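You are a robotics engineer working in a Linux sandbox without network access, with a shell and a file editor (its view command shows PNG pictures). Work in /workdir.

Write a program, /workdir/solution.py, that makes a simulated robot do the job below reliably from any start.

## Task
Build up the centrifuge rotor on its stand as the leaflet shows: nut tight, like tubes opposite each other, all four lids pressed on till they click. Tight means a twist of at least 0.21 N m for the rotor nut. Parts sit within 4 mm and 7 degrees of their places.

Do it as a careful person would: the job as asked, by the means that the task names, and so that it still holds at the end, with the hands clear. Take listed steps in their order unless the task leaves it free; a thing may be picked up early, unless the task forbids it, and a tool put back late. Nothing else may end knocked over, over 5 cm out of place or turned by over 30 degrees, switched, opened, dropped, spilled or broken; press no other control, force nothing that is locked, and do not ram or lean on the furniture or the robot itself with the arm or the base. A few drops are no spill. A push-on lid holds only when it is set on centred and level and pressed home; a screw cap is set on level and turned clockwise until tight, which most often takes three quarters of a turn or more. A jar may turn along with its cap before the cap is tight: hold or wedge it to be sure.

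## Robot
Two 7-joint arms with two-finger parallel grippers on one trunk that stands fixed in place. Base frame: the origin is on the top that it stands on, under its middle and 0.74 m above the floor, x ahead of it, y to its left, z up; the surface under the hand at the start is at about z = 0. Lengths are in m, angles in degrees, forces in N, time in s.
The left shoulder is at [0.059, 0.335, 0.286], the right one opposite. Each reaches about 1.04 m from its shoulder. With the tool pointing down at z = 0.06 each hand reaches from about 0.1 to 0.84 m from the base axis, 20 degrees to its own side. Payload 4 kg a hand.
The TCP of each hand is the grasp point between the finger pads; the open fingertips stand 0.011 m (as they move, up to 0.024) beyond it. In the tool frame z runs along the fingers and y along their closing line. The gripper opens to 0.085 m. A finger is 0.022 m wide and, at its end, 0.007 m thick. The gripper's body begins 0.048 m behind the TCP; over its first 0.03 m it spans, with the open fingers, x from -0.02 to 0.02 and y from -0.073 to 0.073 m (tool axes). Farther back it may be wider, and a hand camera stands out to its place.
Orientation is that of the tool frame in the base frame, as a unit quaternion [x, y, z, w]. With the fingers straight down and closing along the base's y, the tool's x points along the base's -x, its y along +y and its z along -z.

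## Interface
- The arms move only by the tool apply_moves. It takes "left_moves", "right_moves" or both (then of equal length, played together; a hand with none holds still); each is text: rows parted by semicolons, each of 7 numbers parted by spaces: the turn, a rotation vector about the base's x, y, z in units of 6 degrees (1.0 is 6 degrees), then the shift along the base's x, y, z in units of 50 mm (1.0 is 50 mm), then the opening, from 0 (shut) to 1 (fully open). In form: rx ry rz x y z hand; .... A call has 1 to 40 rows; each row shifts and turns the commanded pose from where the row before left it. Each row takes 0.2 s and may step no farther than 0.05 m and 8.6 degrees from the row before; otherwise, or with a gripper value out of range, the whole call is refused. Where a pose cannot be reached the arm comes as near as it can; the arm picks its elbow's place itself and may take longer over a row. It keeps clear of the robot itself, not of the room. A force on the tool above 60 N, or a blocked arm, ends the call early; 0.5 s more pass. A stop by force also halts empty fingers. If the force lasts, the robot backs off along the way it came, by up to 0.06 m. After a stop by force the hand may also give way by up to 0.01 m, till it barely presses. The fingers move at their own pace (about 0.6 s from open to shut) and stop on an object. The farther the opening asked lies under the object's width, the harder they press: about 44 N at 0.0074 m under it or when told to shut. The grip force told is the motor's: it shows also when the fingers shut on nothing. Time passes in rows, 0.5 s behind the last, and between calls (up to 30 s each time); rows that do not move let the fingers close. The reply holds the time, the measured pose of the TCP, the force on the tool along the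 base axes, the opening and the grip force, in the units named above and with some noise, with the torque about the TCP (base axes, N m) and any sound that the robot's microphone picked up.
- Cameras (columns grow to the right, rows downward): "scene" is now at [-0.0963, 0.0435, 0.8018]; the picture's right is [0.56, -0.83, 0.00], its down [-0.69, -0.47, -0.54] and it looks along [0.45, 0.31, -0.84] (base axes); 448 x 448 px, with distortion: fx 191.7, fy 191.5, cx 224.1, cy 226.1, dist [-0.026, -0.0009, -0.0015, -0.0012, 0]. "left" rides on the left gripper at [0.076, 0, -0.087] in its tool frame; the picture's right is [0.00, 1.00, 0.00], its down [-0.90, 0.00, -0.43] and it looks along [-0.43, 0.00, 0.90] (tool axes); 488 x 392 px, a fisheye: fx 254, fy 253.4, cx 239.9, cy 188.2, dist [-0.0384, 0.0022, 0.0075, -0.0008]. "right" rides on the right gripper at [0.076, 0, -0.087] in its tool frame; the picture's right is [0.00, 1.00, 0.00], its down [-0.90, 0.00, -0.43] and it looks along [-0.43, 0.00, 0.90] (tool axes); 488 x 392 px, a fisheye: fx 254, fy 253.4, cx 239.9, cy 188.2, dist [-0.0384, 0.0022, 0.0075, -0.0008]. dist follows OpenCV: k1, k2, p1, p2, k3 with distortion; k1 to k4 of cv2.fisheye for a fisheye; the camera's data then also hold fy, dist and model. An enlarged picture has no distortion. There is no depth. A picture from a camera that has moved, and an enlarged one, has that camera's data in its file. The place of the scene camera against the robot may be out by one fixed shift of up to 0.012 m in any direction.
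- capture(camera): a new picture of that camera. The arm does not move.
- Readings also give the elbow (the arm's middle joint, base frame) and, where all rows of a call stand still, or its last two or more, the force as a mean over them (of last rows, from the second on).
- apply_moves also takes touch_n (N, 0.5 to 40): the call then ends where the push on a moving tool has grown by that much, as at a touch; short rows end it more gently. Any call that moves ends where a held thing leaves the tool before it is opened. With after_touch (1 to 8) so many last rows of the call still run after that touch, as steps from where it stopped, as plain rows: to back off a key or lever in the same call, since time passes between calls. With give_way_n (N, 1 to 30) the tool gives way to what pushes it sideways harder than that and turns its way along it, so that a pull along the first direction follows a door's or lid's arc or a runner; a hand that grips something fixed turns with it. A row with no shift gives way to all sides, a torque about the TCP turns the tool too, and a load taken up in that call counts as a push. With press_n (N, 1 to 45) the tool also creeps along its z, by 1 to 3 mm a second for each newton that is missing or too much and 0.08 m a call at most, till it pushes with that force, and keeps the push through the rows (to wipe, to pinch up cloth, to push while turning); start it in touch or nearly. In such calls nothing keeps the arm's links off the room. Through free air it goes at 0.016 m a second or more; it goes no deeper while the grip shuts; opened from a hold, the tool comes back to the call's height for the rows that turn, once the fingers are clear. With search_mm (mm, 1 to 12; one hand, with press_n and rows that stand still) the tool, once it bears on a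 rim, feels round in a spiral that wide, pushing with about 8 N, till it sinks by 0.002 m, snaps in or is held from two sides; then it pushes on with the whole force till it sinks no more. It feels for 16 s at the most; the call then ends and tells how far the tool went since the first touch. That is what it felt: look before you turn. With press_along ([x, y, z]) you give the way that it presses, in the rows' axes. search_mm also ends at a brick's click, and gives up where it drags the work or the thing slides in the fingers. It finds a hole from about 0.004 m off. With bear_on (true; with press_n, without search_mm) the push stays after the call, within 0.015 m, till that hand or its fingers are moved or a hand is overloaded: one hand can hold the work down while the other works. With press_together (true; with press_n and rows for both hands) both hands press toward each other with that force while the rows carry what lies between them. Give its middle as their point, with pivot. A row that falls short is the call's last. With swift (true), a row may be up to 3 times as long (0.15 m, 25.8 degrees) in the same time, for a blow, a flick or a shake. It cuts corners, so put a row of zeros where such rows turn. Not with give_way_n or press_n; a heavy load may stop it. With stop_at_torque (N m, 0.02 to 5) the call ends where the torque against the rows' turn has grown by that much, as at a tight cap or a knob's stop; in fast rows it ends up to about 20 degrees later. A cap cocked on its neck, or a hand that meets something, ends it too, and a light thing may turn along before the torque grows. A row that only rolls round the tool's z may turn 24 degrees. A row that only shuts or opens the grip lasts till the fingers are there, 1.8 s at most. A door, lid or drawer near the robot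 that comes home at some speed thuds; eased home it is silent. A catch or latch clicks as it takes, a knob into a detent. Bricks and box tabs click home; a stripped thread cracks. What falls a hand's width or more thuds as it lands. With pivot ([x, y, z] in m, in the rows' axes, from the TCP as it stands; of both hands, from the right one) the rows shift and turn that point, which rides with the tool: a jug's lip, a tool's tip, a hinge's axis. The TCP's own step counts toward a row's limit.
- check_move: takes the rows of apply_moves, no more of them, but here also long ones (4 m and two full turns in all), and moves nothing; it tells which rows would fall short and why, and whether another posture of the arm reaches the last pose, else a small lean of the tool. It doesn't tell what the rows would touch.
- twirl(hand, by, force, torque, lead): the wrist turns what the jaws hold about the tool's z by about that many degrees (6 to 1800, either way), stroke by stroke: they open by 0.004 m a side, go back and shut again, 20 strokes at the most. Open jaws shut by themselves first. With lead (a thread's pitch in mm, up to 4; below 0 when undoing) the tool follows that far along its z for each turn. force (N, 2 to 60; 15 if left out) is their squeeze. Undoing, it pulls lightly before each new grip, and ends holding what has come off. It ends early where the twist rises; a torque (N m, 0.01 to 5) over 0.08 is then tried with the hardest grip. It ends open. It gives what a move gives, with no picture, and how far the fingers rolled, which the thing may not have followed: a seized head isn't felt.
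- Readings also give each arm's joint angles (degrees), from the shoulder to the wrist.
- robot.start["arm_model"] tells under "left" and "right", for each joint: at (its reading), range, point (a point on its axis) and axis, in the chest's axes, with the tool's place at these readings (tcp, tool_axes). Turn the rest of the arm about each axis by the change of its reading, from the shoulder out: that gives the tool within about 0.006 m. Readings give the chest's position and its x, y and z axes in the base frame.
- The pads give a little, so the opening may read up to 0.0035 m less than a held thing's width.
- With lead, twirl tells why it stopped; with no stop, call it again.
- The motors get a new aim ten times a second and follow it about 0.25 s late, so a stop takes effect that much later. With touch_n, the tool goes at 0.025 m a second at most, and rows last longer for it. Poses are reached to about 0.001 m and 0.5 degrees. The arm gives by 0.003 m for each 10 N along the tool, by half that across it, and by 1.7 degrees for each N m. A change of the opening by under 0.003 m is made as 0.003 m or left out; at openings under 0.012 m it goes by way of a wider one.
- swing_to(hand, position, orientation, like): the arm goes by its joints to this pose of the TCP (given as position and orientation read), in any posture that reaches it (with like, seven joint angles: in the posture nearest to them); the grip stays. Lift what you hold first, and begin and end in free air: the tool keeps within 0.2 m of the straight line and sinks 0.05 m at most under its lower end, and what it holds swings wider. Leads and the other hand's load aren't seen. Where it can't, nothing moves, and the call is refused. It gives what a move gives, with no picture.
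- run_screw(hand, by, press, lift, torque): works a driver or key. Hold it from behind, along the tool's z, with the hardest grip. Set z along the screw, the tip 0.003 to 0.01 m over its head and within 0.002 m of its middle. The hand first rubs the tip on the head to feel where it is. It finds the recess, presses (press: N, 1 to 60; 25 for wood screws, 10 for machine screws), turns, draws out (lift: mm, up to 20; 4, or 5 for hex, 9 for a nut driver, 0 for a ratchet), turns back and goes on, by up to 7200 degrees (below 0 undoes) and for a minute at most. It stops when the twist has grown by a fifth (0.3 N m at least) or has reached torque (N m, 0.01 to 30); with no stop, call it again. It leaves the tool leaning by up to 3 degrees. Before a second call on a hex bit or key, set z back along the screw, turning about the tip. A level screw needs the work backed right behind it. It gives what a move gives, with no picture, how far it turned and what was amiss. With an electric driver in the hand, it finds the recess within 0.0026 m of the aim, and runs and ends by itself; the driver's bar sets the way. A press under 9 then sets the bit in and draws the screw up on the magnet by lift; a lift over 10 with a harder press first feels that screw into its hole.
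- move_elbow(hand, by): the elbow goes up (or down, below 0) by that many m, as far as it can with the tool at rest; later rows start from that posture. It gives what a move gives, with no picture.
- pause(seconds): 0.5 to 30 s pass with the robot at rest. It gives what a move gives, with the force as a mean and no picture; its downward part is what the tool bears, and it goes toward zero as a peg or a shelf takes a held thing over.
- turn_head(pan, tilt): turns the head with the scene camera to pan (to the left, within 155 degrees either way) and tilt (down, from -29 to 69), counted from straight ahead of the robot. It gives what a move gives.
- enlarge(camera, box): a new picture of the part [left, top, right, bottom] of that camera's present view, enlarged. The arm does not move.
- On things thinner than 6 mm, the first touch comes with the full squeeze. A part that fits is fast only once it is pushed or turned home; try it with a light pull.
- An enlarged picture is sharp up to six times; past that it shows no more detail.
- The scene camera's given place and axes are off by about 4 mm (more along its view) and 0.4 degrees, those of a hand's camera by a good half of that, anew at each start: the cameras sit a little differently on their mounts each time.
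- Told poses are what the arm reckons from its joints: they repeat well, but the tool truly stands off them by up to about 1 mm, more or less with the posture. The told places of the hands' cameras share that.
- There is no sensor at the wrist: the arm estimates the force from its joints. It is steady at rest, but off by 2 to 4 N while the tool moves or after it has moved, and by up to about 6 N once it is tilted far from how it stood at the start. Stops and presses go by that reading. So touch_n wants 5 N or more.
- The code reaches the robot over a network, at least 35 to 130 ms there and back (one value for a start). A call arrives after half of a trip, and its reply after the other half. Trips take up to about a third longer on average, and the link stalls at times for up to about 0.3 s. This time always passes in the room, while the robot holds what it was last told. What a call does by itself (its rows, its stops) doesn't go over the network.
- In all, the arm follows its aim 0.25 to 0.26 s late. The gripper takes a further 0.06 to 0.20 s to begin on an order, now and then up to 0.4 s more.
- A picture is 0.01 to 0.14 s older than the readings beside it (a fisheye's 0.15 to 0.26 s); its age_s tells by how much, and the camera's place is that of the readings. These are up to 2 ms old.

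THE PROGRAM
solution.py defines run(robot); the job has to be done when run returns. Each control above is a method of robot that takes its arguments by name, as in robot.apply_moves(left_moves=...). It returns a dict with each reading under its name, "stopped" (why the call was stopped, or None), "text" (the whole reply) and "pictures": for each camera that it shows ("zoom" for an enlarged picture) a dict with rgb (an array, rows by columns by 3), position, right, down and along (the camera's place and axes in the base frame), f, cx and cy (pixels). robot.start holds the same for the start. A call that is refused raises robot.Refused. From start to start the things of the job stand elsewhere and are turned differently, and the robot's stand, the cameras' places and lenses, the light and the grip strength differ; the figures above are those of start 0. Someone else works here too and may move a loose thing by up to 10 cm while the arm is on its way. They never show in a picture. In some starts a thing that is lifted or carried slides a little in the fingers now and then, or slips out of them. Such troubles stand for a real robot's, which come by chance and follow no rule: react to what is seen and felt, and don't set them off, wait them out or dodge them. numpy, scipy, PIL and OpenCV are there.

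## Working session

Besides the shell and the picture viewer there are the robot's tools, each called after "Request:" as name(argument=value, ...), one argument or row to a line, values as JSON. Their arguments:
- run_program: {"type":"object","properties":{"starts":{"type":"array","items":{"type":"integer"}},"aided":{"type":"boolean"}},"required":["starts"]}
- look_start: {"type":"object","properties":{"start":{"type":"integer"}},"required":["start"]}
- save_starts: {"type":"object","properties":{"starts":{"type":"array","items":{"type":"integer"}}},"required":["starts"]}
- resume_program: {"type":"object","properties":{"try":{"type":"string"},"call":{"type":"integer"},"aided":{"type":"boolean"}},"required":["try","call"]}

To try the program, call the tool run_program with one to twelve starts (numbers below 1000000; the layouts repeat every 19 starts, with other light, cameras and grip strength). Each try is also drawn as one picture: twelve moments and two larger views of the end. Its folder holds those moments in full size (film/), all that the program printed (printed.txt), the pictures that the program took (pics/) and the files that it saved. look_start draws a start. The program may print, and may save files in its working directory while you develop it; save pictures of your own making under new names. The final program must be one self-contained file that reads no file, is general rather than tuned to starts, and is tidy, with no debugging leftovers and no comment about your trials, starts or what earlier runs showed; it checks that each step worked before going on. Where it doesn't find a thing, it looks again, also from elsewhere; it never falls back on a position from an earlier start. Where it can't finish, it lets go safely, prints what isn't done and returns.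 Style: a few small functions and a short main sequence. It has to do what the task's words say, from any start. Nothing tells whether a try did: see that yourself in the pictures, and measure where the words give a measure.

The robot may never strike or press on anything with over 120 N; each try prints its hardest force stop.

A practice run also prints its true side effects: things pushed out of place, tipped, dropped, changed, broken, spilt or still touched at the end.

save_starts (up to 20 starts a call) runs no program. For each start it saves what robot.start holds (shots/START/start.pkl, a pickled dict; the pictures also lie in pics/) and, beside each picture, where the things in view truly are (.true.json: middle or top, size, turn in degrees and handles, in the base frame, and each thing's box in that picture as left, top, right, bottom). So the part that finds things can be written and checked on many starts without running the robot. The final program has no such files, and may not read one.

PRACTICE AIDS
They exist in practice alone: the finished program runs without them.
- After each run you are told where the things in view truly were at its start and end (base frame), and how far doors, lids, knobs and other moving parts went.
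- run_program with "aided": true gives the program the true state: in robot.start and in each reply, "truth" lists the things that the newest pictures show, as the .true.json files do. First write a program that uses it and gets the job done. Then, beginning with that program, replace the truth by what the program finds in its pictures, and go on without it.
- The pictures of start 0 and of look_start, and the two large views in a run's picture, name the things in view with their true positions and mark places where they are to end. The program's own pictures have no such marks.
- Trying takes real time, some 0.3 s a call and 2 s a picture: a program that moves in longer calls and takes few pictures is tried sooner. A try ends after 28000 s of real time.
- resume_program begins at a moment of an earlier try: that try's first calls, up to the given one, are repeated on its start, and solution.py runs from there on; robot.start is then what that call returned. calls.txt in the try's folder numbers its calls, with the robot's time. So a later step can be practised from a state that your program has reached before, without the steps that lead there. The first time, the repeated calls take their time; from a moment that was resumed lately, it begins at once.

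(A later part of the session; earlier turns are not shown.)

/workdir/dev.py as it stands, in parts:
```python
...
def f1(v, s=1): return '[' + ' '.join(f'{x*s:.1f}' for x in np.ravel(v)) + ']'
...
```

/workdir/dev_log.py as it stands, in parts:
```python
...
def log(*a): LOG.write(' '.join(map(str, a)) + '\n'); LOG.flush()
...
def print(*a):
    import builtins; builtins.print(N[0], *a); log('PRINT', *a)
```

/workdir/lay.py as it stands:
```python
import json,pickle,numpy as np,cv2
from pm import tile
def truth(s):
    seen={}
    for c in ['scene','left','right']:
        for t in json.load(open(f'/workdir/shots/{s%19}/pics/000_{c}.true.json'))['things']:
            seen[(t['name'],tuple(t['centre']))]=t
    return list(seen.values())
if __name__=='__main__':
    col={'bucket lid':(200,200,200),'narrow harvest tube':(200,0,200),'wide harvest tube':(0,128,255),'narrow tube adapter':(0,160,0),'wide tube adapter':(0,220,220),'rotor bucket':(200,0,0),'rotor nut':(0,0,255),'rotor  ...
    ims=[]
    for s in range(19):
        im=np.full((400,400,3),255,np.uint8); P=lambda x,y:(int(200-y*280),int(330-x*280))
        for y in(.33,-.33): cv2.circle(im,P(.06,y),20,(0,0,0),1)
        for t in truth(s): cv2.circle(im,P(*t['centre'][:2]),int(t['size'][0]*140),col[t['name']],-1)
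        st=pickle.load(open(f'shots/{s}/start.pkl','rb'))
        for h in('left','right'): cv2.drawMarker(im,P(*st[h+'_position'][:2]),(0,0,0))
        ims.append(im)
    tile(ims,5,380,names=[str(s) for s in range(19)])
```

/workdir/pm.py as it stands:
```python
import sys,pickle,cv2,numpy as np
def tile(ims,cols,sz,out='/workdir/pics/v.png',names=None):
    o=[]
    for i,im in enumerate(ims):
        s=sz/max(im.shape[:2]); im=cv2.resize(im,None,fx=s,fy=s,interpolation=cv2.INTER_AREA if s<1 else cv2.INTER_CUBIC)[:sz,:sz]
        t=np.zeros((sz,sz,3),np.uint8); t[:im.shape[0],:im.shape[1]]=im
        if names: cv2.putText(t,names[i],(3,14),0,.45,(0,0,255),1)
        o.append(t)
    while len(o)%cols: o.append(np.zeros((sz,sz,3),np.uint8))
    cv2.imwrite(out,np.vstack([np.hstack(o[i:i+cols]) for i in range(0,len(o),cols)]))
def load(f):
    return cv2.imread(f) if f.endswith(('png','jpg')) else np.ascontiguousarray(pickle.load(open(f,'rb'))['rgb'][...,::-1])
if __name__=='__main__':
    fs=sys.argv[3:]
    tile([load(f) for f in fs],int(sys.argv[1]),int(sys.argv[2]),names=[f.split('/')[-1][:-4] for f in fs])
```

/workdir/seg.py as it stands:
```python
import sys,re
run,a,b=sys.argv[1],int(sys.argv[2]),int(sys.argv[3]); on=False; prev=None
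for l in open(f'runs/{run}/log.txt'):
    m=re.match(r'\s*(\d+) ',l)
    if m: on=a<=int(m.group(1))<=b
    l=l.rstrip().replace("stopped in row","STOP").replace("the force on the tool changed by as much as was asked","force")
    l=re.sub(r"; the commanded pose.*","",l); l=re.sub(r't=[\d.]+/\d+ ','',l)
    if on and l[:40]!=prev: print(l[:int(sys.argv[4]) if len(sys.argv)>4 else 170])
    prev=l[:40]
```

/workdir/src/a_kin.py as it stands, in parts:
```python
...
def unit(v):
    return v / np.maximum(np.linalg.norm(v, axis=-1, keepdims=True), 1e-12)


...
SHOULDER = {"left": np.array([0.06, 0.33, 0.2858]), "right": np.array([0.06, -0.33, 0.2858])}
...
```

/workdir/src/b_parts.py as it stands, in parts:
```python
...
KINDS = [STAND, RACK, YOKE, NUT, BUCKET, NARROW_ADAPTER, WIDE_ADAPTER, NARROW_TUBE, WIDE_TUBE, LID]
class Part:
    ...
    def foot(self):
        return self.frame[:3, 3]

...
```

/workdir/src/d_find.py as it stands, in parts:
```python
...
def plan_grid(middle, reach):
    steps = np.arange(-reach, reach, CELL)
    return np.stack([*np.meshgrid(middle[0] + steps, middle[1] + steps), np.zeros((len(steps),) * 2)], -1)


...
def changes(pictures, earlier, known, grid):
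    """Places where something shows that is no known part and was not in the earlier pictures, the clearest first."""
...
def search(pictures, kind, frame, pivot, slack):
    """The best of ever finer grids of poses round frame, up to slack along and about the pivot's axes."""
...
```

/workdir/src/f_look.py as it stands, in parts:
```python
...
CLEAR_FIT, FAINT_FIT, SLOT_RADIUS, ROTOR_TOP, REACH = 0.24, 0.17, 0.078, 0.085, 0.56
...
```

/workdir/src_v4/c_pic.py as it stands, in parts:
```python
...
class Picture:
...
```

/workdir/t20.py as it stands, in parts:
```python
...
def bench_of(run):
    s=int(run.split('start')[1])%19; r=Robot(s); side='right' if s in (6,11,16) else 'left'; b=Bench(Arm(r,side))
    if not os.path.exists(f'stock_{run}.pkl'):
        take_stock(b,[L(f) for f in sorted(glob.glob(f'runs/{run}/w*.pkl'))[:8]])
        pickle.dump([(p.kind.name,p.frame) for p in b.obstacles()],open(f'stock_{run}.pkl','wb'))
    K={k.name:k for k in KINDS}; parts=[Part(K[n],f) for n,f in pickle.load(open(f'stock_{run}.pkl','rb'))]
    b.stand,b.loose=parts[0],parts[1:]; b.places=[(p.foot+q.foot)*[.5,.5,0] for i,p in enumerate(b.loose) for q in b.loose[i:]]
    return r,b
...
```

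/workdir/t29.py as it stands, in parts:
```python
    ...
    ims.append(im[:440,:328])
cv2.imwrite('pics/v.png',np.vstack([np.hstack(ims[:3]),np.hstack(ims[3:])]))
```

```bash
cd /workdir && cat src/b_parts.py src/c_pic.py && ls runs/034_start77/w*.pkl | tr '\n' ' ' | sed 's#runs/034_start77/##g'; cat t34.py
```

```text
# ---------------------------------------------------------------- the parts


def circle(radius, height, count=72):
    """Points and tangents of a ring."""
    out = heading(np.arange(count) * 360 / count)
    return out * radius + UP * height, np.cross(UP, out)


def segment(start, end, count):
    return np.linspace(start, end, count + 2)[1:-1], np.tile(unit(end - start), (count, 1))


def joined(pieces):
    return [np.concatenate(arrays) for arrays in zip(*pieces)]


def outline(corners, height, fold):
    """Edges through corners (mm, anticlockwise), mirrored about x and repeated fold times round z."""
    half = np.c_[corners, np.full(len(corners), height)] / 1000
    ends = [(a, b) for line in (half, half[::-1] * [1, -1, 1]) for a, b in zip(line, line[1:])]
    points, tangents = joined(segment(a, b, 3 + int(flat(b - a) / 0.004)) for a, b in ends)
    return joined((points @ axes.T, tangents @ axes.T) for axes in turn("z", np.arange(fold) * 360 / fold))


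class Kind:
    """A sort of part, in mm from the middle of its foot: rings (radius, height) and straight edges.

    rim is the edge that tells it from above, grip the lowest height for the fingertips, and width its width there.
    """

    def __init__(self, name, count, colour, outside, inside=(), lines=None, fold=0, rim=None, grip=0, width=0):
        self.name, self.count, self.colour, self.lines, self.fold = name, count, colour, lines, fold
        self.outside, self.inside = np.array(outside) / 1000, np.reshape(inside, (-1, 2)) / 1000
        self.height, self.grip, self.width = self.outside[-1, 1], grip / 1000, width / 1000
        self.mouth = 2 * self.inside[self.inside[:, 1] == self.height, 0].sum()
        self.rim = circle(*np.array(rim) / 1000) if rim else lines
        self.ends = np.eye(4), pose(self.height * UP, turn("y", 180.0))
        self.radius = max(self.outside[:, 0].max(), flat(lines[0]).max() if lines else 0)

    def hull(self, margin=0.0):
        heights = np.linspace(-margin / 2, self.height + margin / 2, 3)
        return joined(circle(self.radius + margin, height, 24) for height in heights)[0]

    def resting(self, spot, tilt, yaw):
        """The frame of such a part that rests with its middle over spot and its axis tilted toward yaw."""
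        axes = turn("z", yaw) @ turn("y", tilt)
        span = 2 * self.lines[0][:, 0].max() if self.fold == 4 else self.width
        middle = (span * flat(axes[:, 2]) + self.height * abs(axes[2, 2])) / 2
        return pose(spot + middle * UP - self.height / 2 * axes[:, 2], axes)

    def hides(self, points, eye, wall, sign):
        ray = points[:, None] + unit(eye - points)[:, None] * np.geomspace(0.0005, 0.25, 44)[:, None]
        depth = sign * (np.interp(ray[..., 2], wall[:, 1], wall[:, 0]) - flat(ray))
        return ((depth > 1e-4) & (ray[..., 2] > 0) & (ray[..., 2] < self.height)).any(1)

    def edges(self, frame, eye):
        """Points and tangents, in the part's own frame, of the edges that show from the eye."""
        eye = place(np.linalg.inv(frame), eye[None])[0]
        outer = [circle(*ring) for ring in self.outside] + ([self.lines] if self.lines else [])
        for low, high in zip(self.outside, self.outside[1:]):
            if high[1] - low[1] > 0.008 and flat(eye) > 1.2 * low[0]:
                for side in heading(bearing(eye) + np.degrees(np.arccos(low[0] / flat(eye))) * np.array([-1, 1])):
                    ends = [side * radius + UP * height for radius, height in (low, high)]
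                    outer.append(segment(*ends, int((high[1] - low[1]) / 0.003)))
        mouth = abs(self.inside[:, 1] - self.height * (eye[2] > 0)) < 0.0015
        inner = [circle(*ring) for ring in self.inside if mouth.any()]
        shown = []
        for pieces, wall, sign in ((outer, self.outside, 1), (inner, self.inside, -1)):
            for points, tangents in pieces:
                seen = ~self.hides(points, eye, wall, sign)
                shown.append((points[seen], tangents[seen]))
        return joined(shown)


FORKS = outline([(17, 4), (48.9, 36.4), (86.9, 36.4), (86.9, 45.9), (51.9, 51.9)], 15.9, 4)
LUGS = outline([(34.2, 0), (34.2, 9.35), (25.5, 9.35)], 65.7, 2)
SLEEVE = [(21.5, 0.5), (21.55, 87.5), (21, 88)]

STAND = Kind("stand", 1, "white", [(110.5, 11.5), (17.15, 11.6), (17.15, 60.6), (8, 60.7), (8, 90), (5, 94),
                                   (5, 111), (4.04, 112)], rim=(110.5, 11.5))
RACK = Kind("rack", 1, "white", [(56, 40)], lines=outline([(56, 0), (56, 56)], 40, 4), fold=4)
YOKE = Kind("yoke", 1, "dark", [(19.85, 16), (19.85, 34)], [(8.46, 34)], FORKS, 4, grip=18, width=40)
NUT = Kind("nut", 1, 5, [(16, 1), (16, 17.6), (15.45, 18)], [(5.55, 1), (5.8, 18)],
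           rim=(16, 18), grip=2.5, width=32)
BUCKET = Kind("bucket", 4, 220, [(27, 1), (27.05, 71.5), (24.9, 72.5), (24.9, 79.3), (24.3, 80)],
              [(22.2, 4), (22.2, 78.7), (23.4, 80)], LUGS, 2, rim=(25, 79), grip=54, width=54)
NARROW_ADAPTER = Kind("narrow adapter", 2, 136, SLEEVE, [(8.56, 86), (10.6, 88)], rim=(21.5, 88), grip=66, width=43)
WIDE_ADAPTER = Kind("wide adapter", 2, 50, SLEEVE, [(15.07, 86), (17.1, 88)], rim=(21.5, 88), grip=66, width=43)
NARROW_TUBE = Kind("narrow tube", 2, 272, [(8, 22), (8, 103.2), (10.5, 103.3), (10.45, 113.7), (9.5, 115)],
                   rim=(10.5, 119), grip=92, width=21)
WIDE_TUBE = Kind("wide tube", 2, 24, [(14.5, 1), (14.5, 102.9), (16.9, 103), (16.9, 113.8), (16, 115)],
                 rim=(17, 116), grip=92, width=34)
LID = Kind("lid", 4, "white", [(28.1, 0), (28.1, 6.4), (28.05, 55.4), (28.05, 57.8), (26.05, 60)],
           [(25.2, 0), (25.2, 57)], rim=(28, 59), grip=30, width=56)
KINDS = [STAND, RACK, YOKE, NUT, BUCKET, NARROW_ADAPTER, WIDE_ADAPTER, NARROW_TUBE, WIDE_TUBE, LID]


class Part:
    def __init__(self, kind, frame, score=0.0):
        self.kind, self.frame, self.score = kind, frame, score

    @property
    def foot(self):
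        return self.frame[:3, 3]

    @property
    def middle(self):
        return self.at(self.kind.height / 2)

    @property
    def upright(self):
        return lean(self.frame) < 12

    def at(self, height):
        return self.foot + height * self.frame[:3, 2]

    def hides(self, points, eye):
        local = place(np.linalg.inv(self.frame), np.r_[points, [eye]])
        return self.kind.hides(local[:-1], local[-1], self.kind.outside, 1)


# ---------------------------------------------------------------- pictures


class Picture:
    def __init__(self, data, correction=np.eye(4)):
        self.data, self.rgb, self.screens = data, data["rgb"], []
        axes = np.stack([data["right"], data["down"], data["along"]], -1)
        self.told = pose(data["position"], Rotation.from_matrix(axes).as_matrix())
        self.camera = self.told @ correction

    @property
    def eye(self):
        return self.camera[:3, 3]

    def project(self, points):
        data, p = self.data, (points - self.eye) @ self.camera[:3, :3]
        xy = p[..., :2] / np.maximum(p[..., 2:], 1e-3)
        if data.get("model") == "fisheye":
            angle = np.arctan(flat(xy))[..., None]
            xy = unit(xy) * angle * np.polyval([*data["dist"][3::-1], 1], angle**2)
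        elif "dist" in data:
            k1, k2, p1, p2, k3 = data["dist"]
            r2 = np.minimum(flat(xy)[..., None] ** 2, 4)
            xy = xy * (np.polyval([k3, k2, k1, 1], r2) + 2 * (xy @ [p2, p1])[..., None]) + r2 * [p2, p1]
        return xy * [data["f"], data.get("fy", data["f"])] + [data["cx"], data["cy"]]

    def shows(self, pixels, margin=3):
        return ((pixels > margin) & (pixels < np.array(self.rgb.shape[1::-1]) - 1 - margin)).all(-1)

    def edges(self, kind, frame):
        """The edges of a part that neither it nor the parts in screens hide."""
        points, tangents = kind.edges(frame, self.eye)
        hidden = np.zeros(len(points), bool)
        for screen in self.screens:
            hidden |= screen.hides(place(frame, points), self.eye)
        keep = ~hidden | (hidden.mean() > 0.9)
        return points[keep], tangents[keep]

    def strength(self, gradients, frames, edges):
        """How clearly the edges of a part show at each of the frames, point by point."""
        pixels = self.project(place(frames, edges[0]))
        along = self.project(place(frames, edges[0] + 1e-4 * edges[1])) - pixels
        return edge_strength(gradients, pixels, unit(along))

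    def gradients(self, blur):
        smooth = cv2.GaussianBlur(np.sqrt(self.rgb.astype(np.float32) + 4) * 16, (0, 0), blur)
        return [cv2.Sobel(smooth, -1, *order, scale=blur / 8) for order in ((1, 0), (0, 1))]


def sample(image, pixels):
    grid = pixels.reshape(len(pixels), -1, 2).astype(np.float32)
    return cv2.remap(image, grid, None, cv2.INTER_LINEAR).reshape(pixels.shape[:-1] + image.shape[2:])


def edge_strength(gradients, pixels, directions):
    """How clearly an edge runs through each pixel in its direction, from 0 to 1."""
    gx, gy = (sample(g, pixels) for g in gradients)
    across = np.linalg.norm(gx * directions[..., 1:] - gy * directions[..., :1], axis=-1)
    along = np.linalg.norm(gx * directions[..., :1] + gy * directions[..., 1:], axis=-1)
    return across**2 / ((across + 2 * along + 4) * (across + along + 1))


def edge_matches(picture, gradients, frame, edges, reach):
    """The model's edge points, their normals, and the nearest picture edge on each with its weight."""
    points, tangents = edges
    pixels = picture.project(place(frame, points))
    directions = unit(picture.project(place(frame, points + 1e-4 * tangents)) - pixels)
    normals = directions[:, ::-1] * [1, -1]
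    steps = np.arange(-2 * reach, 2 * reach + 0.1, 0.5)
    strength = edge_strength(gradients, pixels[:, None] + steps[:, None] * normals[:, None], directions[:, None])
    before, middle, after = strength[:, :-2], strength[:, 1:-1], strength[:, 2:]
    merit = middle * (middle >= before) * (middle > after) * np.exp(-0.5 * (steps[1:-1] / reach) ** 2)
    best = np.arange(len(points)), merit.argmax(1)
    bow = np.minimum(before[best] - 2 * middle[best] + after[best], -1e-6)
    offset = steps[1:-1][best[1]] + np.clip(0.25 * (before[best] - after[best]) / bow, -0.25, 0.25)
    return points, normals, pixels + offset[:, None] * normals, merit[best] * picture.shows(pixels)


def misfit(picture, frame, matches):
    points, normals, found, _ = matches
    return ((picture.project(place(frame, points)) - found) * normals).sum(-1)

w0005.pkl w0008.pkl w0011.pkl w0014.pkl w0017.pkl w0020.pkl w0023.pkl w0026.pkl w0047.pkl w0073.pkl w0083.pkl w0086.pkl w0089.pkl w0092.pkl w0095.pkl w0098.pkl w0101.pkl w0104.pkl w0119.pkl w0167.pkl w0197.pkl w0227.pkl w0240.pkl w0243.pkl w0246.pkl w0249.pkl w0252.pkl w0255.pkl w0258.pkl w0261.pkl w0280.pkl w0306.pkl w0319.pkl w0322.pkl w0325.pkl w0328.pkl w0331.pkl w0334.pkl w0337.pkl w0340.pkl w0359.pkl w0385.pkl w0401.pkl w0404.pkl w0407.pkl w0410.pkl w0413.pkl w0416.pkl w0419.pkl w0422.pkl w0456.pkl w0482.pkl w0508.pkl w0521.pkl w0524.pkl w0527.pkl w0530.pkl w0533.pkl w0536.pkl w0539.pkl w0542.pkl w0581.pkl w0584.pkl w0587.pkl w0590.pkl w0593.pkl w0596.pkl w0599.pkl w0602.pkl w0629.pkl w0655.pkl w0672.pkl w0698.pkl w0724.pkl w0750.pkl w0776.pkl w0802.pkl w0845.pkl w0885.pkl w0927.pkl w0943.pkl w0946.pkl w0949.pkl w0952.pkl w0955.pkl w0958.pkl w0961.pkl w0964.pkl w1075.pkl w1078.pkl w1081.pkl w1084.pkl w1087.pkl w1090.pkl w1093.pkl w1096.pkl w1183.pkl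 w1186.pkl w1189.pkl w1192.pkl w1195.pkl w1198.pkl w1201.pkl w1204.pkl w1208.pkl w1211.pkl w1214.pkl w1217.pkl w1220.pkl w1223.pkl w1226.pkl w1229.pkl w1244.pkl w1247.pkl w1250.pkl w1253.pkl w1256.pkl w1259.pkl w1262.pkl w1265.pkl w1268.pkl w1271.pkl w1274.pkl w1277.pkl w1280.pkl w1283.pkl w1286.pkl w1289.pkl w1293.pkl w1296.pkl w1299.pkl w1302.pkl w1305.pkl w1308.pkl w1311.pkl w1314.pkl w1329.pkl w1332.pkl w1335.pkl w1338.pkl w1341.pkl w1344.pkl w1347.pkl w1350.pkl w1353.pkl w1356.pkl w1359.pkl w1362.pkl w1365.pkl w1368.pkl w1371.pkl w1374.pkl # offline examine on recorded pictures
from dev import *
import dev
K={k.name:k for k in KINDS}
def offline(run,n):
    spot,ds,wide,missing,obs=pickle.load(open(f'runs/{run}/e{n:04d}.pkl','rb'))
    b=Bench.__new__(Bench); parts=[Part(K[k],f) for k,f in obs]; b.stand=parts[0]; b.arm=None
    on=[p for p in parts[1:] if p.foot[2]>.008 and flat(p.foot-b.stand.foot)<.1]
    b.fitted={(p.kind,None if p.kind in (YOKE,NUT) else i):p for i,p in enumerate(on)}; b.loose=[p for p in parts[1:] if p not in on]
    b.missing=lambda:[K[m] for m in missing]; b.grey=top_grey(wide['rgb']); it=iter(ds)
    def cu(bench,part,margin):
        d=next(it); p=Picture(d,d['corr']); p.screens=[o for o in b.obstacles(b.stand) if flat(o.foot-spot)<.09]; return p
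    dev.close_up=cu; dev.view=lambda *a:None; t=time.time()
    try: r=examine(b,spot)
    except StopIteration: r=None
    print(run,n,f1(spot,1e3),missing,'->',r and (r.kind.name,f1(r.middle,1e3),'tilt',round(lean(r.frame)),round(bearing(r.frame[:3,2])),round(float(r.score),2)),round(time.time()-t),flush=True)
    return r,ds
if __name__=='__main__':
    for a in sys.argv[1:]:
        run,n=a.split(':'); offline(run,int(n))
```

```bash
cd /workdir && cat dev.py; cat > t37.py <<'EOF'
# change map of a survey against the first one
from dev import *
import glob
K={k.name:k for k in KINDS}
def load(run,n):
    d=pickle.load(open(f'runs/{run}/w{n:04d}.pkl','rb')); return Picture(d,d['corr'])
def setup(run,first,e):
    ns=sorted(int(f[-8:-4]) for f in glob.glob(f'runs/{run}/w*.pkl'))
    early=[load(run,n) for n in ns[:8]]; now=[load(run,n) for n in [n for n in ns if n>=first][:8]]
    obs=[Part(K[k],f) for k,f in pickle.load(open(f'runs/{run}/e{e:04d}.pkl','rb'))[4]]
    side='left' if obs[0].foot[1]>0 else 'right'
    return early,now,obs,SHOULDER[side]*[1,.8,0]+[.47,0,0]
if __name__=='__main__':
    run,first,e=sys.argv[1],int(sys.argv[2]),int(sys.argv[3])
    early,now,obs,mid=setup(run,first,e)
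    print([f1(s[:2],1e3) for s in changes(now,early,obs[1:],plan_grid(mid,REACH))])
    rows=[]
    for ps in (early,now):
        rows.append(np.concatenate([cv2.resize(p.rgb,(366,294),interpolation=cv2.INTER_AREA) for p in ps[:4]],1))
    cv2.imwrite('pics/v.png',np.concatenate(rows)[...,::-1])
EOF
python t37.py 034_start77 943 976
```

```text
import glob,pickle,time,sys
exec(''.join(open(f).read() for f in sorted(glob.glob('/workdir/src/*.py'))))
from pm import tile
from lay import truth
def L(f,c=np.eye(4)): return Picture(pickle.load(open(f,'rb')),c)
NAMES={'bucket lid':LID,'narrow harvest tube':NARROW_TUBE,'wide harvest tube':WIDE_TUBE,'narrow tube adapter':NARROW_ADAPTER,'wide tube adapter':WIDE_ADAPTER,'rotor bucket':BUCKET,'rotor nut':NUT,'rotor stand':STAND,'rotor yoke':YOKE}
def true_parts(s): return [Part(NAMES[t['name']],pose([*t['centre'][:2],t['foot_top_z'][0]],turn('z',t['yaw']+(90. if 'rotor bucket'==t['name'] else 0.)))) for t in truth(s)]
def overlay(pic,pts,s=1,gamma=1):
    im=cv2.resize((255*(pic.rgb[...,::-1]/255)**gamma).astype(np.uint8),None,fx=s,fy=s,interpolation=cv2.INTER_CUBIC)
    for u in (pic.project(pts)+.5)*s-.5:
        if abs(u).max()<5000: cv2.circle(im,(int(round(u[0])),int(round(u[1]))),1 if s>1 else 0,(0,0,255),-1)
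    return im
def R(f):
    d=pickle.load(open(f,'rb')); d['rgb']=cv2.imdecode(d['rgb'],1); p=Picture(d,d['corr']); p.kind=next(k for k in KINDS if k.name==d['kind']); return p
def f1(v, s=1): return '[' + ' '.join(f'{x*s:.1f}' for x in np.ravel(v)) + ']'
def show(p,frame,s=1,kind=None): return overlay(p,place(frame,(kind or p.kind).edges(frame,p.eye)[0]),s)
['[610.0 11.5]', '[497.5 -168.5]', '[470.0 6.5]', '[435.0 -126.0]', '[585.0 -43.5]', '[742.5 21.5]', '[495.0 -48.5]', '[542.5 -208.5]', '[492.5 -108.5]', '[630.0 -123.5]', '[557.5 -118.5]', '[385.0 -296.0]']
```

View /workdir/pics/v.png

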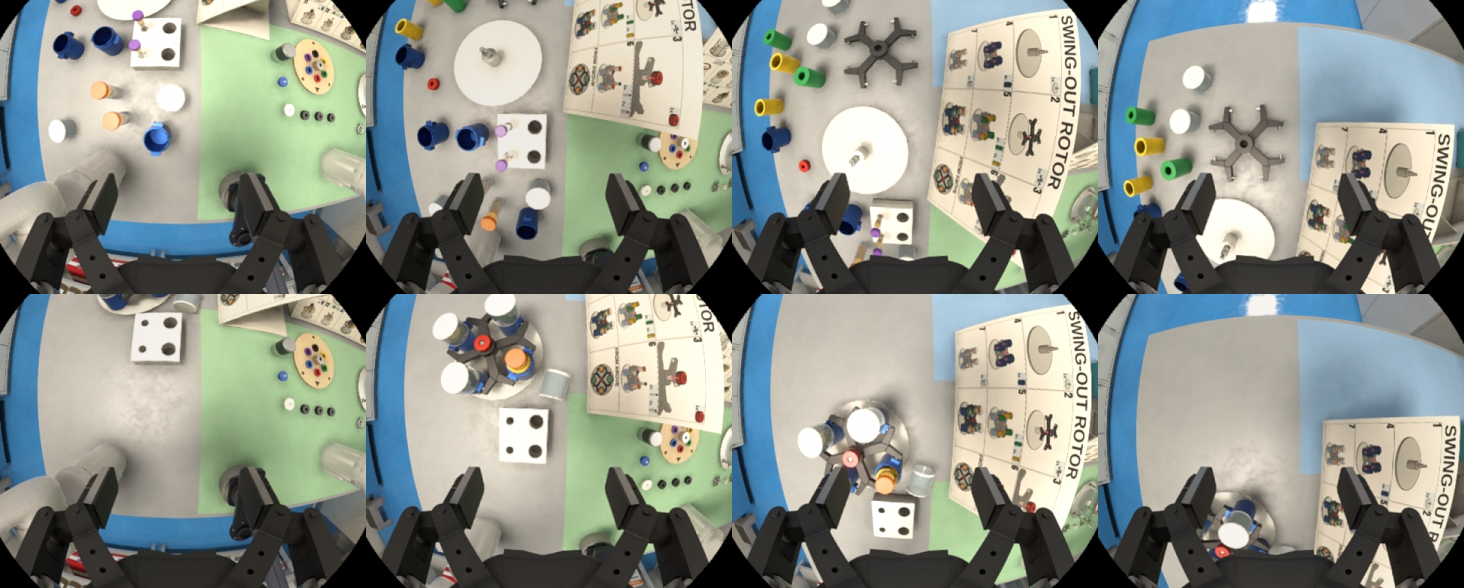

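```bash
cd /workdir && cat > t38.py <<'EOF'
from t37 import *
run=sys.argv[1]
ns=sorted(int(f[-8:-4]) for f in glob.glob(f'runs/{run}/w*.pkl'))
ref=load(run,ns[2]); ims=[]
for n in ns:
    p=load(run,n)
    if abs(p.told-ref.told).max()<.01:
        im=cv2.resize(p.rgb,(244,196),interpolation=cv2.INTER_AREA).copy(); cv2.putText(im,str(n),(5,20),0,.6,(255,0,0),2); ims.append(im)
ims=ims[:12]; ims+=[0*ims[0]]*(-len(ims)%6)
cv2.imwrite('pics/v.png',np.concatenate([np.concatenate(ims[i:i+6],1) for i in range(0,len(ims),6)])[...,::-1])
EOF
python t38.py 034_start77
```

```text
(no output)
```

View /workdir/pics/v.png

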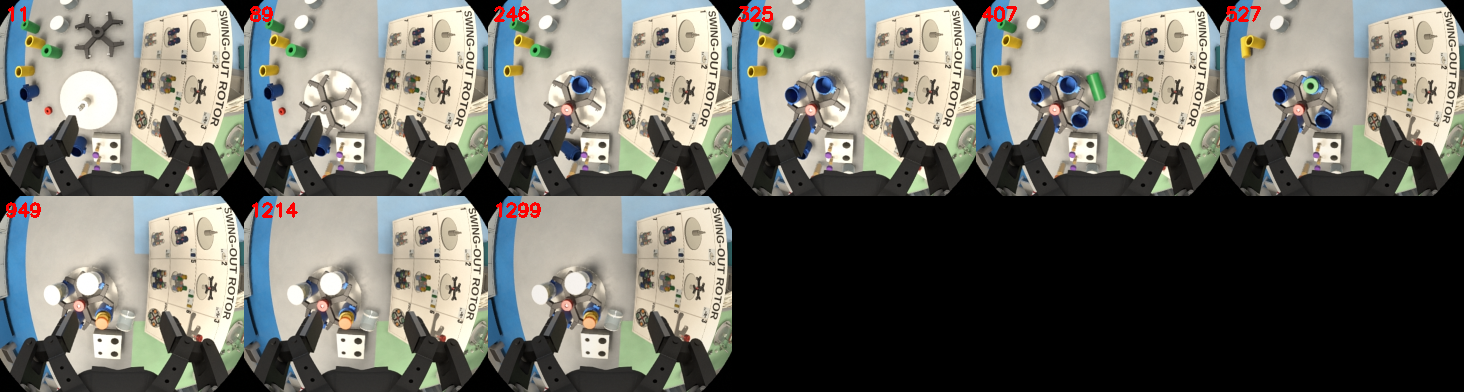

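```bash
cd /workdir && python seg.py 034_start77 432 470 190 | grep -v "^ *[0-9]* fit" | head -50; cat src/a_kin.py
```

```text
432 swing  p=[642.8 233.8 323.6] F=[-0.6 -0.6 0.7] w=84.7 q=[5, 45, 3, 36, -11, 103, -65]
  -> ('narrow adapter', '[593.2 149.5 20.4]', 'tilt', 89, 'yaw', -162, 0.47) 74
PLAN push narrow adapter [593.2 149.5 20.4] yaw -162
435 swing  p=[508.9 77.6 310.3] F=[-0.2 -1.0 -0.1] w=84.7 q=[40, 33, -1, 64, 19, 91, 68]
436 apply  p=[523.9 121.1 175.2] F=[-0.6 -1.0 -0.1] w=0.0
437 apply {'touch_n': 8} p=[525.2 120.0 36.7] F=[-0.5 0.7 0.3] w=0.0
438 apply {'touch_n': 15} p=[681.5 171.7 35.0] F=[-1.2 -0.5 -0.2] w=0.0
439 apply  p=[682.2 170.8 175.5] F=[-0.1 -0.4 -0.5] w=0.0
440 apply  p=[665.5 127.6 310.5] F=[-0.2 -0.5 -1.0] w=0.0
441 apply  p=[665.5 127.7 310.3] F=[-0.2 -0.5 -1.1] w=84.7
EXAMINE [736.0 195.6 0.0] ['narrow adapter']
442 swing  p=[690.3 195.7 336.0] F=[-1.3 0.2 -0.7] w=84.7 q=[14, 37, 0, 51, 4, 78, -14]
445 swing  p=[635.3 195.2 323.4] F=[-0.8 -1.0 -0.5] w=84.7 q=[2, 35, -25, 59, 18, 80, 156]
448 swing  p=[724.0 205.5 338.9] F=[-0.9 0.8 -0.5] w=84.7 q=[8, 51, -3, 21, -3, 99, 30]
451 swing  p=[713.0 324.5 313.7] F=[-1.3 -0.9 0.9] w=84.7 q=[-14, 52, -2, 32, -29, 96, 90]
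  -> ('narrow adapter', '[714.6 224.6 19.9]', 'tilt', 90, 'yaw', -123, 0.52) 37
  -> pushed True
PLAN narrow adapter direct h=90 at [850.0 506.5 44.0] tilt 0 yaw 10 pitch 25 roll 0
454 swing  p=[812.6 499.6 309.8] F=[-1.3 -1.4 0.1] w=84.7 q=[-13, 52, 1, 31, -2, 73, 4]
455 apply  p=[845.3 505.9 230.3] F=[-2.0 -0.4 0.2] w=84.7
458 apply  p=[845.3 506.8 122.0] F=[-1.7 -0.8 -0.7] w=54.8
459 apply {'touch_n': 8} p=[845.4 506.7 89.6] F=[-0.8 -0.9 1.1] w=54.8
461 apply  p=[845.5 506.7 89.8] F=[-0.8 -1.0 1.2] w=42.5
462 apply  p=[664.8 366.9 260.3] F=[-2.2 -1.1 -1.0] w=42.5
463 apply  p=[554.5 289.4 259.6] F=[-1.5 -0.1 -0.5] w=42.5
466 apply  p=[604.1 233.6 258.8] F=[-3.1 -0.5 -1.0] w=42.5
467 apply {'touch_n': 10} p=[604.6 233.8 195.2] F=[-1.8 -0.8 0.6] w=42.5
469 apply {'touch_n': 10} p=[604.3 234.0 187.2] F=[-1.9 -0.5 0.1] w=42.5
470 apply {'touch_n': 10} p=[603.9 233.4 119.0] F=[-2.7 -0.3 0.3] w=42.5
import re
from contextlib import suppress
from itertools import combinations_with_replacement, product

import cv2
import numpy as np
from scipy.optimize import least_squares
from scipy.spatial.transform import Rotation

UP = np.array([0.0, 0.0, 1.0])

# ---------------------------------------------------------------- geometry


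def unit(v):
    return v / np.maximum(np.linalg.norm(v, axis=-1, keepdims=True), 1e-12)


def wrap(angle, period=360):
    return (angle + period / 2) % period - period / 2


def heading(yaw):
    a = np.radians(yaw)
    return np.stack([np.cos(a), np.sin(a), 0 * a], -1)


def bearing(v):
    return np.degrees(np.arctan2(v[..., 1], v[..., 0]))


def flat(v):
    return np.linalg.norm(np.asarray(v)[..., :2], axis=-1)


def turn(axis, angle):
    """Rotation matrices about "y" or "z" by any array of angles in degrees."""
    a = np.radians(angle)
    c, s, o, i = np.cos(a), np.sin(a), 0 * a, 0 * a + 1
    m = [c, -s, o, s, c, o, o, o, i] if axis == "z" else [c, o, s, o, i, o, -s, o, c]
    return np.stack(m, -1).reshape(np.shape(a) + (3, 3))


def tool_axes(yaw, pitch):
    """Jaws level, camera on the side of yaw, fingers leaning that way by pitch."""
    return turn("z", yaw) @ turn("y", -pitch) @ np.diag([1.0, -1.0, -1.0])


def pose(position, axes=np.eye(3)):
    position, axes = np.asarray(position, float), np.asarray(axes, float)
    m = np.zeros(np.broadcast_shapes(position.shape[:-1], axes.shape[:-2]) + (4, 4))
    m[..., :3, :3], m[..., :3, 3], m[..., 3, 3] = axes, position, 1
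    return m


def nudge(v):
    """The pose made of a shift and a rotation vector in degrees."""
    return pose(v[..., :3], Rotation.from_rotvec(v[..., 3:], degrees=True).as_matrix())


def shifted(frame, by):
    return pose(frame[..., :3, 3] + by, frame[..., :3, :3])


def place(frame, points):
    return points @ np.swapaxes(frame[..., :3, :3], -1, -2) + frame[..., None, :3, 3]


def rotation_between(a, b):
    return Rotation.from_matrix(b[:3, :3] @ a[:3, :3].T).as_rotvec(degrees=True)


def between(start, end, count):
    """Poses along the straight way from start to end."""
    share = np.linspace(0, 1, count)[:, None]
    turned = Rotation.from_rotvec(share * rotation_between(start, end), degrees=True).as_matrix()
    return pose(start[:3, 3] + share * (end - start)[:3, 3], turned @ start[:3, :3])


def lean(frame):
    return np.degrees(np.arccos(np.clip(frame[..., 2, 2], -1, 1)))


# ---------------------------------------------------------------- the arm

UPPER_ARM, FOREARM, WRIST_TO_TCP = 0.4208, 0.3143, 0.3095
SHOULDER = {"left": np.array([0.06, 0.33, 0.2858]), "right": np.array([0.06, -0.33, 0.2858])}
JOINT_SIGN = {"left": np.array([-1, 1, 1, 1, 1, 1, 1]), "right": np.array([1, 1, -1, 1, -1, 1, -1])}
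JOINT_LOW = np.array([-170, -120, -170, 16, -165, -112, -168])
JOINT_HIGH = np.array([170, 120, 170, 141, 165, 112, 168])


def forward(side, joints):
    """Tool pose, elbow and wrist at these joint angles."""
    q = np.moveaxis(joints * JOINT_SIGN[side], -1, 0)
    upper = turn("z", q[0]) @ turn("y", q[1]) @ turn("z", q[2])
    fore = upper @ turn("y", q[3])
    axes = fore @ turn("z", q[4]) @ turn("y", q[5]) @ turn("z", q[6] + 180)
    elbow = SHOULDER[side] + UPPER_ARM * upper[..., 2]
    wrist = elbow + FOREARM * fore[..., 2]
    return pose(wrist + WRIST_TO_TCP * axes[..., 2], axes), elbow, wrist


def euler_zyz(m, sign=1):
    a = np.arctan2(sign * m[..., 1, 2], sign * m[..., 0, 2])
    b = sign * np.arccos(np.clip(m[..., 2, 2], -1, 1))
    c = np.arctan2(sign * m[..., 2, 1], -sign * m[..., 2, 0])
    return np.degrees([a, b, c])


def inverse(side, tool, swivel, flip):
    """Joint angles with the elbow swivelled from its highest place and the wrist bent either way."""
    reach = tool[..., :3, 3] - WRIST_TO_TCP * tool[..., :3, 2] - SHOULDER[side]
    d = np.linalg.norm(reach, axis=-1, keepdims=True)
    bend = np.arccos(np.clip((d**2 - UPPER_ARM**2 - FOREARM**2) / (2 * UPPER_ARM * FOREARM), -0.999, 0.999))
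    rise = np.arctan2(FOREARM * np.sin(bend), UPPER_ARM + FOREARM * np.cos(bend))
    ahead = reach / d
    across = unit(np.cross(UP, ahead))
    out = np.cos(np.radians(swivel)) * np.cross(ahead, across) + np.sin(np.radians(swivel)) * across
    z = np.cos(rise) * ahead + np.sin(rise) * out
    x = np.sin(rise) * ahead - np.cos(rise) * out
    upper = np.stack([x, np.cross(z, x), z], -1)
    elbow = np.degrees(bend[..., 0])
    wrist = np.swapaxes(upper @ turn("y", elbow), -1, -2) @ tool[..., :3, :3] @ turn("z", 180.0)
    shoulder = euler_zyz(upper, np.where(upper[..., 2, 0] < 0, 1, -1))
    return np.stack([*shoulder, elbow, *euler_zyz(wrist, flip)], -1) * JOINT_SIGN[side]


def postures(side, paths):
    """For each path of tool poses, the easiest joint angles along it and their cost (inf: none)."""
    options, costs = [], []
    for swivel in (0, -15, 15, -30, 30, -45, 45):
        for flip in (1, -1):
            q = inverse(side, paths, swivel, flip)
            room = np.minimum(q - JOINT_LOW, JOINT_HIGH - q)
            cost = (np.clip(1 - room / 20, 0, 1) ** 2).sum(-1) + (q[..., 4] / 120) ** 2
            cost += 2 * np.clip(1 - abs(q[..., 5]) / 25, 0, 1) + 0.3 * (q[..., 6] / 180) ** 2
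            cost = np.where(room.min(-1) < 0, np.inf, cost).max(-1) + (swivel / 45) ** 2
            travel = abs(np.diff(q, axis=-2)).max((-1, -2), initial=0)
            options.append(q)
            costs.append(np.where(travel > 60, np.inf, cost))
    best = np.argmin(costs, 0)
    index = np.arange(len(paths))
    return np.array(options)[best, index], np.array(costs)[best, index]
```

```bash
cd /workdir && python seg.py 034_start76 645 660 170 | grep -v " fit "; echo; python seg.py 034_start76 866 876 170| grep -v " fit "; echo; python seg.py 034_start82 1183 1197 170| grep -v " fit "; echo;  python seg.py 034_start82 464 472 200| grep -v " fit "
```

```text
645 apply  p=[981.9 445.0 121.5] F=[-0.8 2.1 2.3] w=55.2
646 apply {'touch_n': 8} p=[982.1 445.4 87.6] F=[-1.0 1.9 1.7] w=55.2
648 apply  p=[982.0 445.3 87.8] F=[-1.1 1.9 1.7] w=42.9
649 apply  p=[731.7 361.2 257.7] F=[-1.6 1.6 -0.1] w=42.9
650 apply  p=[732.0 361.5 309.8] F=[0.2 2.4 -0.2] w=42.9
651 REFUSED swing_to was refused: it found no way there; nothing moved
652 swing  p=[661.9 390.3 311.5] F=[-0.3 0.1 1.1] w=42.9 q=[18, 22, 21, 89, 14, 40, -50]
653 swing  p=[577.9 376.1 333.1] F=[0.6 0.7 0.9] w=42.9 q=[8, 18, 11, 82, 7, 65, -58]
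654 swing  p=[479.6 339.6 385.5] F=[1.0 1.1 0.1] w=42.9 q=[-1, 15, 1, 75, 0, 91, -65]
655 swing  p=[549.0 512.7 388.1] F=[-0.9 0.9 0.7] w=42.9 q=[-2, 9, 4, 93, 32, 54, -71]
656 swing  p=[598.3 503.3 407.4] F=[-1.9 1.4 1.2] w=42.9 q=[-6, 4, 3, 112, 66, 18, -78]
657 REFUSED swing_to was refused: it found no way there; nothing moved
PRINT Looking again: swing_to was refused: it found no way there; nothing moved
658 apply  p=[638.8 165.4 257.8] F=[-1.9 1.3 0.2] w=42.9

866 apply  p=[399.0 421.0 26.4] F=[-1.0 0.7 2.8] w=20.9
867 apply  p=[412.9 414.1 186.9] F=[-0.3 1.2 1.5] w=20.9
868 apply  p=[412.6 413.5 310.6] F=[-0.6 0.9 1.9] w=20.9
869 REFUSED swing_to was refused: it found no way there; nothing moved
870 swing  p=[430.7 420.0 334.5] F=[-0.7 0.1 1.7] w=20.9 q=[-24, 6, -1, 97, -12, 73, -94]
871 swing  p=[449.4 427.2 359.1] F=[-0.6 -0.6 1.4] w=20.9 q=[-21, 10, -3, 86, -5, 82, -82]
872 swing  p=[467.3 433.6 386.1] F=[-0.2 0.6 2.5] w=20.9 q=[-15, 15, -1, 75, 0, 90, -70]
873 swing  p=[556.3 793.6 414.7] F=[-1.1 0.8 1.5] w=20.9 q=[-34, 19, 1, 87, 42, 28, -56]
874 REFUSED swing_to was refused: it found no way there; nothing moved
PRINT Looking again: swing_to was refused: it found no way there; nothing moved
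875 swing  p=[427.5 604.5 309.9] F=[0.9 -0.2 1.2] w=20.9 q=[-49, 27, -1, 74, -17, 89, -60]
876 apply  p=[442.8 558.3 165.8] F=[-0.4 -0.2 2.1] w=20.9

1183 apply  p=[361.0 -406.1 37.8] F=[0.6 1.0 3.2] w=55.8
1184 apply  p=[394.0 -299.3 179.2] F=[-0.2 -0.5 0.2] w=55.8
1185 apply  p=[393.7 -299.1 310.1] F=[1.6 0.9 0.4] w=55.8
1186 REFUSED swing_to was refused: it found no way there; nothing moved
1187 swing  p=[420.6 -315.7 333.2] F=[0.0 -0.1 1.2] w=55.8 q=[-16, 6, -5, 98, -16, 76, -100]
1188 swing  p=[449.9 -333.3 357.9] F=[1.6 0.7 0.3] w=55.8 q=[-9, 10, -2, 86, -8, 84, -85]
1189 swing  p=[479.8 -347.7 385.4] F=[1.2 -0.5 1.2] w=55.8 q=[-2, 14, 0, 75, 0, 90, -71]
1190 swing  p=[672.5 -661.8 432.3] F=[1.1 0.8 0.9] w=55.8 q=[-18, 20, 3, 86, 44, 25, -56]
1191 REFUSED swing_to was refused: it found no way there; nothing moved
PRINT Looking again: swing_to was refused: it found no way there; nothing moved
1192 REFUSED swing_to was refused: it found no way there; nothing moved
1193 swing  p=[603.4 -634.2 399.4] F=[1.2 0.6 2.2] w=55.8 q=[-17, 18, 2, 82, 29, 47, -26]
1194 swing  p=[535.8 -551.1 375.1] F=[1.9 -1.2 1.4] w=55.8 q=[-17, 16, -1, 79, 15, 69, 4]
1195 swing  p=[466.5 -436.8 386.4] F=[0.7 -1.1 0.7] w=55.8 q=[-16, 15, -1, 75, 0, 91, 35]
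1196 swing  p=[455.6 -413.3 310.7] F=[1.1 1.7 2.1] w=55.8 q=[-30, 27, -13, 76, -9, 95, 65]
1197 swing  p=[441.7 -393.5 310.4] F=[1.9 -0.3 0.7] w=55.8 q=[-45, 37, -26, 75, -18, 102, 94]

465 apply  p=[444.9 -170.5 310.0] F=[1.1 1.5 0.5] w=85.3
PLAN narrow adapter direct h=90 at [160.0 -274.0 44.0] tilt 0 yaw -130 pitch 30 roll 0
466 swing  p=[189.3 -239.9 310.0] F=[1.1 -0.5 1.0] w=85.3 q=[115, 5, 79, 113, 3, 95, -165]
467 apply  p=[163.4 -269.5 230.1] F=[-0.9 2.0 0.5] w=85.3
470 apply  p=[163.2 -269.7 227.3] F=[-1.2 1.9 1.5] w=55.1
PRINT Looking again: the hand fell short (None)
471 apply  p=[162.9 -269.4 309.7] F=[-0.9 0.9 -0.3] w=55.1
472 apply  p=[163.0 -269.7 310.1] F=[-0.4 0.4 0.4] w=85.3
```

```bash
cd /workdir && cat > t39.py <<'EOF'
# leaflet plane by triangulation
from t37 import *
def rays(p,px):
    d=p.data; K_=np.array([[d['f'],0,d['cx']],[0,d['fy'],d['cy']],[0,0,1.]])
    xy=cv2.fisheye.undistortPoints(px[:,None].astype(np.float64),K_,np.array(d['dist'][:4],float))[:,0]
    return unit(np.c_[xy,np.ones(len(xy))])@p.camera[:3,:3].T
sift=cv2.SIFT_create(contrastThreshold=.02)
for run in sys.argv[1:]:
    run=run.split('/')[-1]; s=int(run.split('start')[1])
    ns=sorted(int(f[-8:-4]) for f in glob.glob(f'runs/{run}/w*.pkl'))
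    if len(ns)<8: continue
    ps=[load(run,n) for n in ns[:4]]
    st=[l for l in open(f'runs/{run}/log.txt') if l.startswith('STOCK')][0]; st=np.array(re.search(r"\[([-\d. ]+)\]",st)[1].split(),float)/1e3
    pts=[]
    for a,b in ((1,2),(2,3)):
        ks=[sift.detectAndCompute(cv2.resize(cv2.cvtColor(ps[i].rgb,cv2.COLOR_RGB2GRAY),None,fx=2,fy=2,interpolation=cv2.INTER_CUBIC),None) for i in (a,b)]
        m=[x[0] for x in cv2.BFMatcher().knnMatch(ks[0][1],ks[1][1],k=2) if x[0].distance<.75*x[1].distance]
        ra=rays(ps[a],np.array([ks[0][0][x.queryIdx].pt for x in m])/2-.25); rb=rays(ps[b],np.array([ks[1][0][x.trainIdx].pt for x in m])/2-.25)
        for u,v in zip(ra,rb):
            t=np.linalg.lstsq(np.c_[u,-v],ps[b].eye-ps[a].eye,rcond=None)[0]; A,B=ps[a].eye+t[0]*u,ps[b].eye+t[1]*v
            if np.linalg.norm(A-B)<.004 and .05<t[0]<.8: pts.append((A+B)/2)
    P=np.array(pts); P=np.c_[P[:,0]-st[0],(st[1]-P[:,1])*np.sign(st[1]),P[:,2]]; P=P[(P[:,1]>.1)&(P[:,1]<.45)&(P[:,2]>.015)&(P[:,2]<.5)]
    best=[]
    rng=np.random.default_rng(0)
    for _ in range(400):
        q=P[rng.choice(len(P),3,replace=False)]; c=np.linalg.lstsq(np.c_[np.ones(3),q[:,0],q[:,2]],q[:,1],rcond=None)[0]
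        i=abs(np.c_[np.ones(len(P)),P[:,0],P[:,2]]@c-P[:,1])<.004
        if i.sum()>len(best): best=P[i]; cb=c
    print(s%19,'stand',f1(st,1e3),'n',len(best),'inward0 %.3f dx %.2f dz %.2f'%tuple(cb),'x',f1(np.percentile(best[:,0],[0,100]),1e3),'z',f1(np.percentile(best[:,2],[0,100]),1e3))
EOF
python t39.py runs/029_* runs/034_* runs/033_* runs/028_* 2>&1 | tail -30
```

```text
3 stand [607.5 296.5] n 97 inward0 0.176 dx 0.01 dz 0.58 x [-94.1 245.7] z [21.5 262.1]
4 stand [595.0 299.0] n 145 inward0 0.183 dx -0.03 dz 0.58 x [-85.4 269.3] z [21.5 266.5]
6 stand [455.0 -119.0] n 93 inward0 0.174 dx 0.00 dz 0.57 x [5.0 141.9] z [34.4 202.2]
9 stand [610.0 304.0] n 90 inward0 0.175 dx -0.15 dz 0.59 x [-66.1 241.9] z [28.1 264.3]
10 stand [572.5 241.5] n 173 inward0 0.144 dx 0.03 dz 0.59 x [-112.8 260.5] z [19.9 261.6]
11 stand [497.5 -119.0] n 111 inward0 0.189 dx 0.01 dz 0.57 x [-262.5 71.4] z [17.8 201.7]
12 stand [602.5 289.0] n 146 inward0 0.167 dx -0.06 dz 0.59 x [-72.6 268.9] z [35.7 270.3]
13 stand [605.0 324.0] n 84 inward0 0.180 dx 0.02 dz 0.59 x [-84.4 237.8] z [17.8 260.2]
0 stand [590.0 311.5] n 88 inward0 0.166 dx 0.12 dz 0.59 x [-56.1 285.4] z [49.7 262.8]
1 stand [537.5 269.0] n 169 inward0 0.172 dx 0.12 dz 0.56 x [-83.0 274.1] z [17.9 260.9]
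6 stand [455.0 -124.0] n 105 inward0 0.179 dx -0.03 dz 0.57 x [-217.3 144.2] z [28.5 206.0]
14 stand [602.5 321.5] n 111 inward0 0.193 dx -0.09 dz 0.58 x [-124.8 229.6] z [22.6 261.9]
16 stand [490.0 -124.0] n 172 inward0 0.194 dx -0.06 dz 0.58 x [-71.9 125.7] z [49.7 202.8]
17 stand [552.5 249.0] n 210 inward0 0.174 dx -0.03 dz 0.58 x [-53.8 315.3] z [19.0 264.8]
18 stand [595.0 274.0] n 81 inward0 0.152 dx -0.09 dz 0.57 x [-68.0 225.0] z [26.8 263.8]
```

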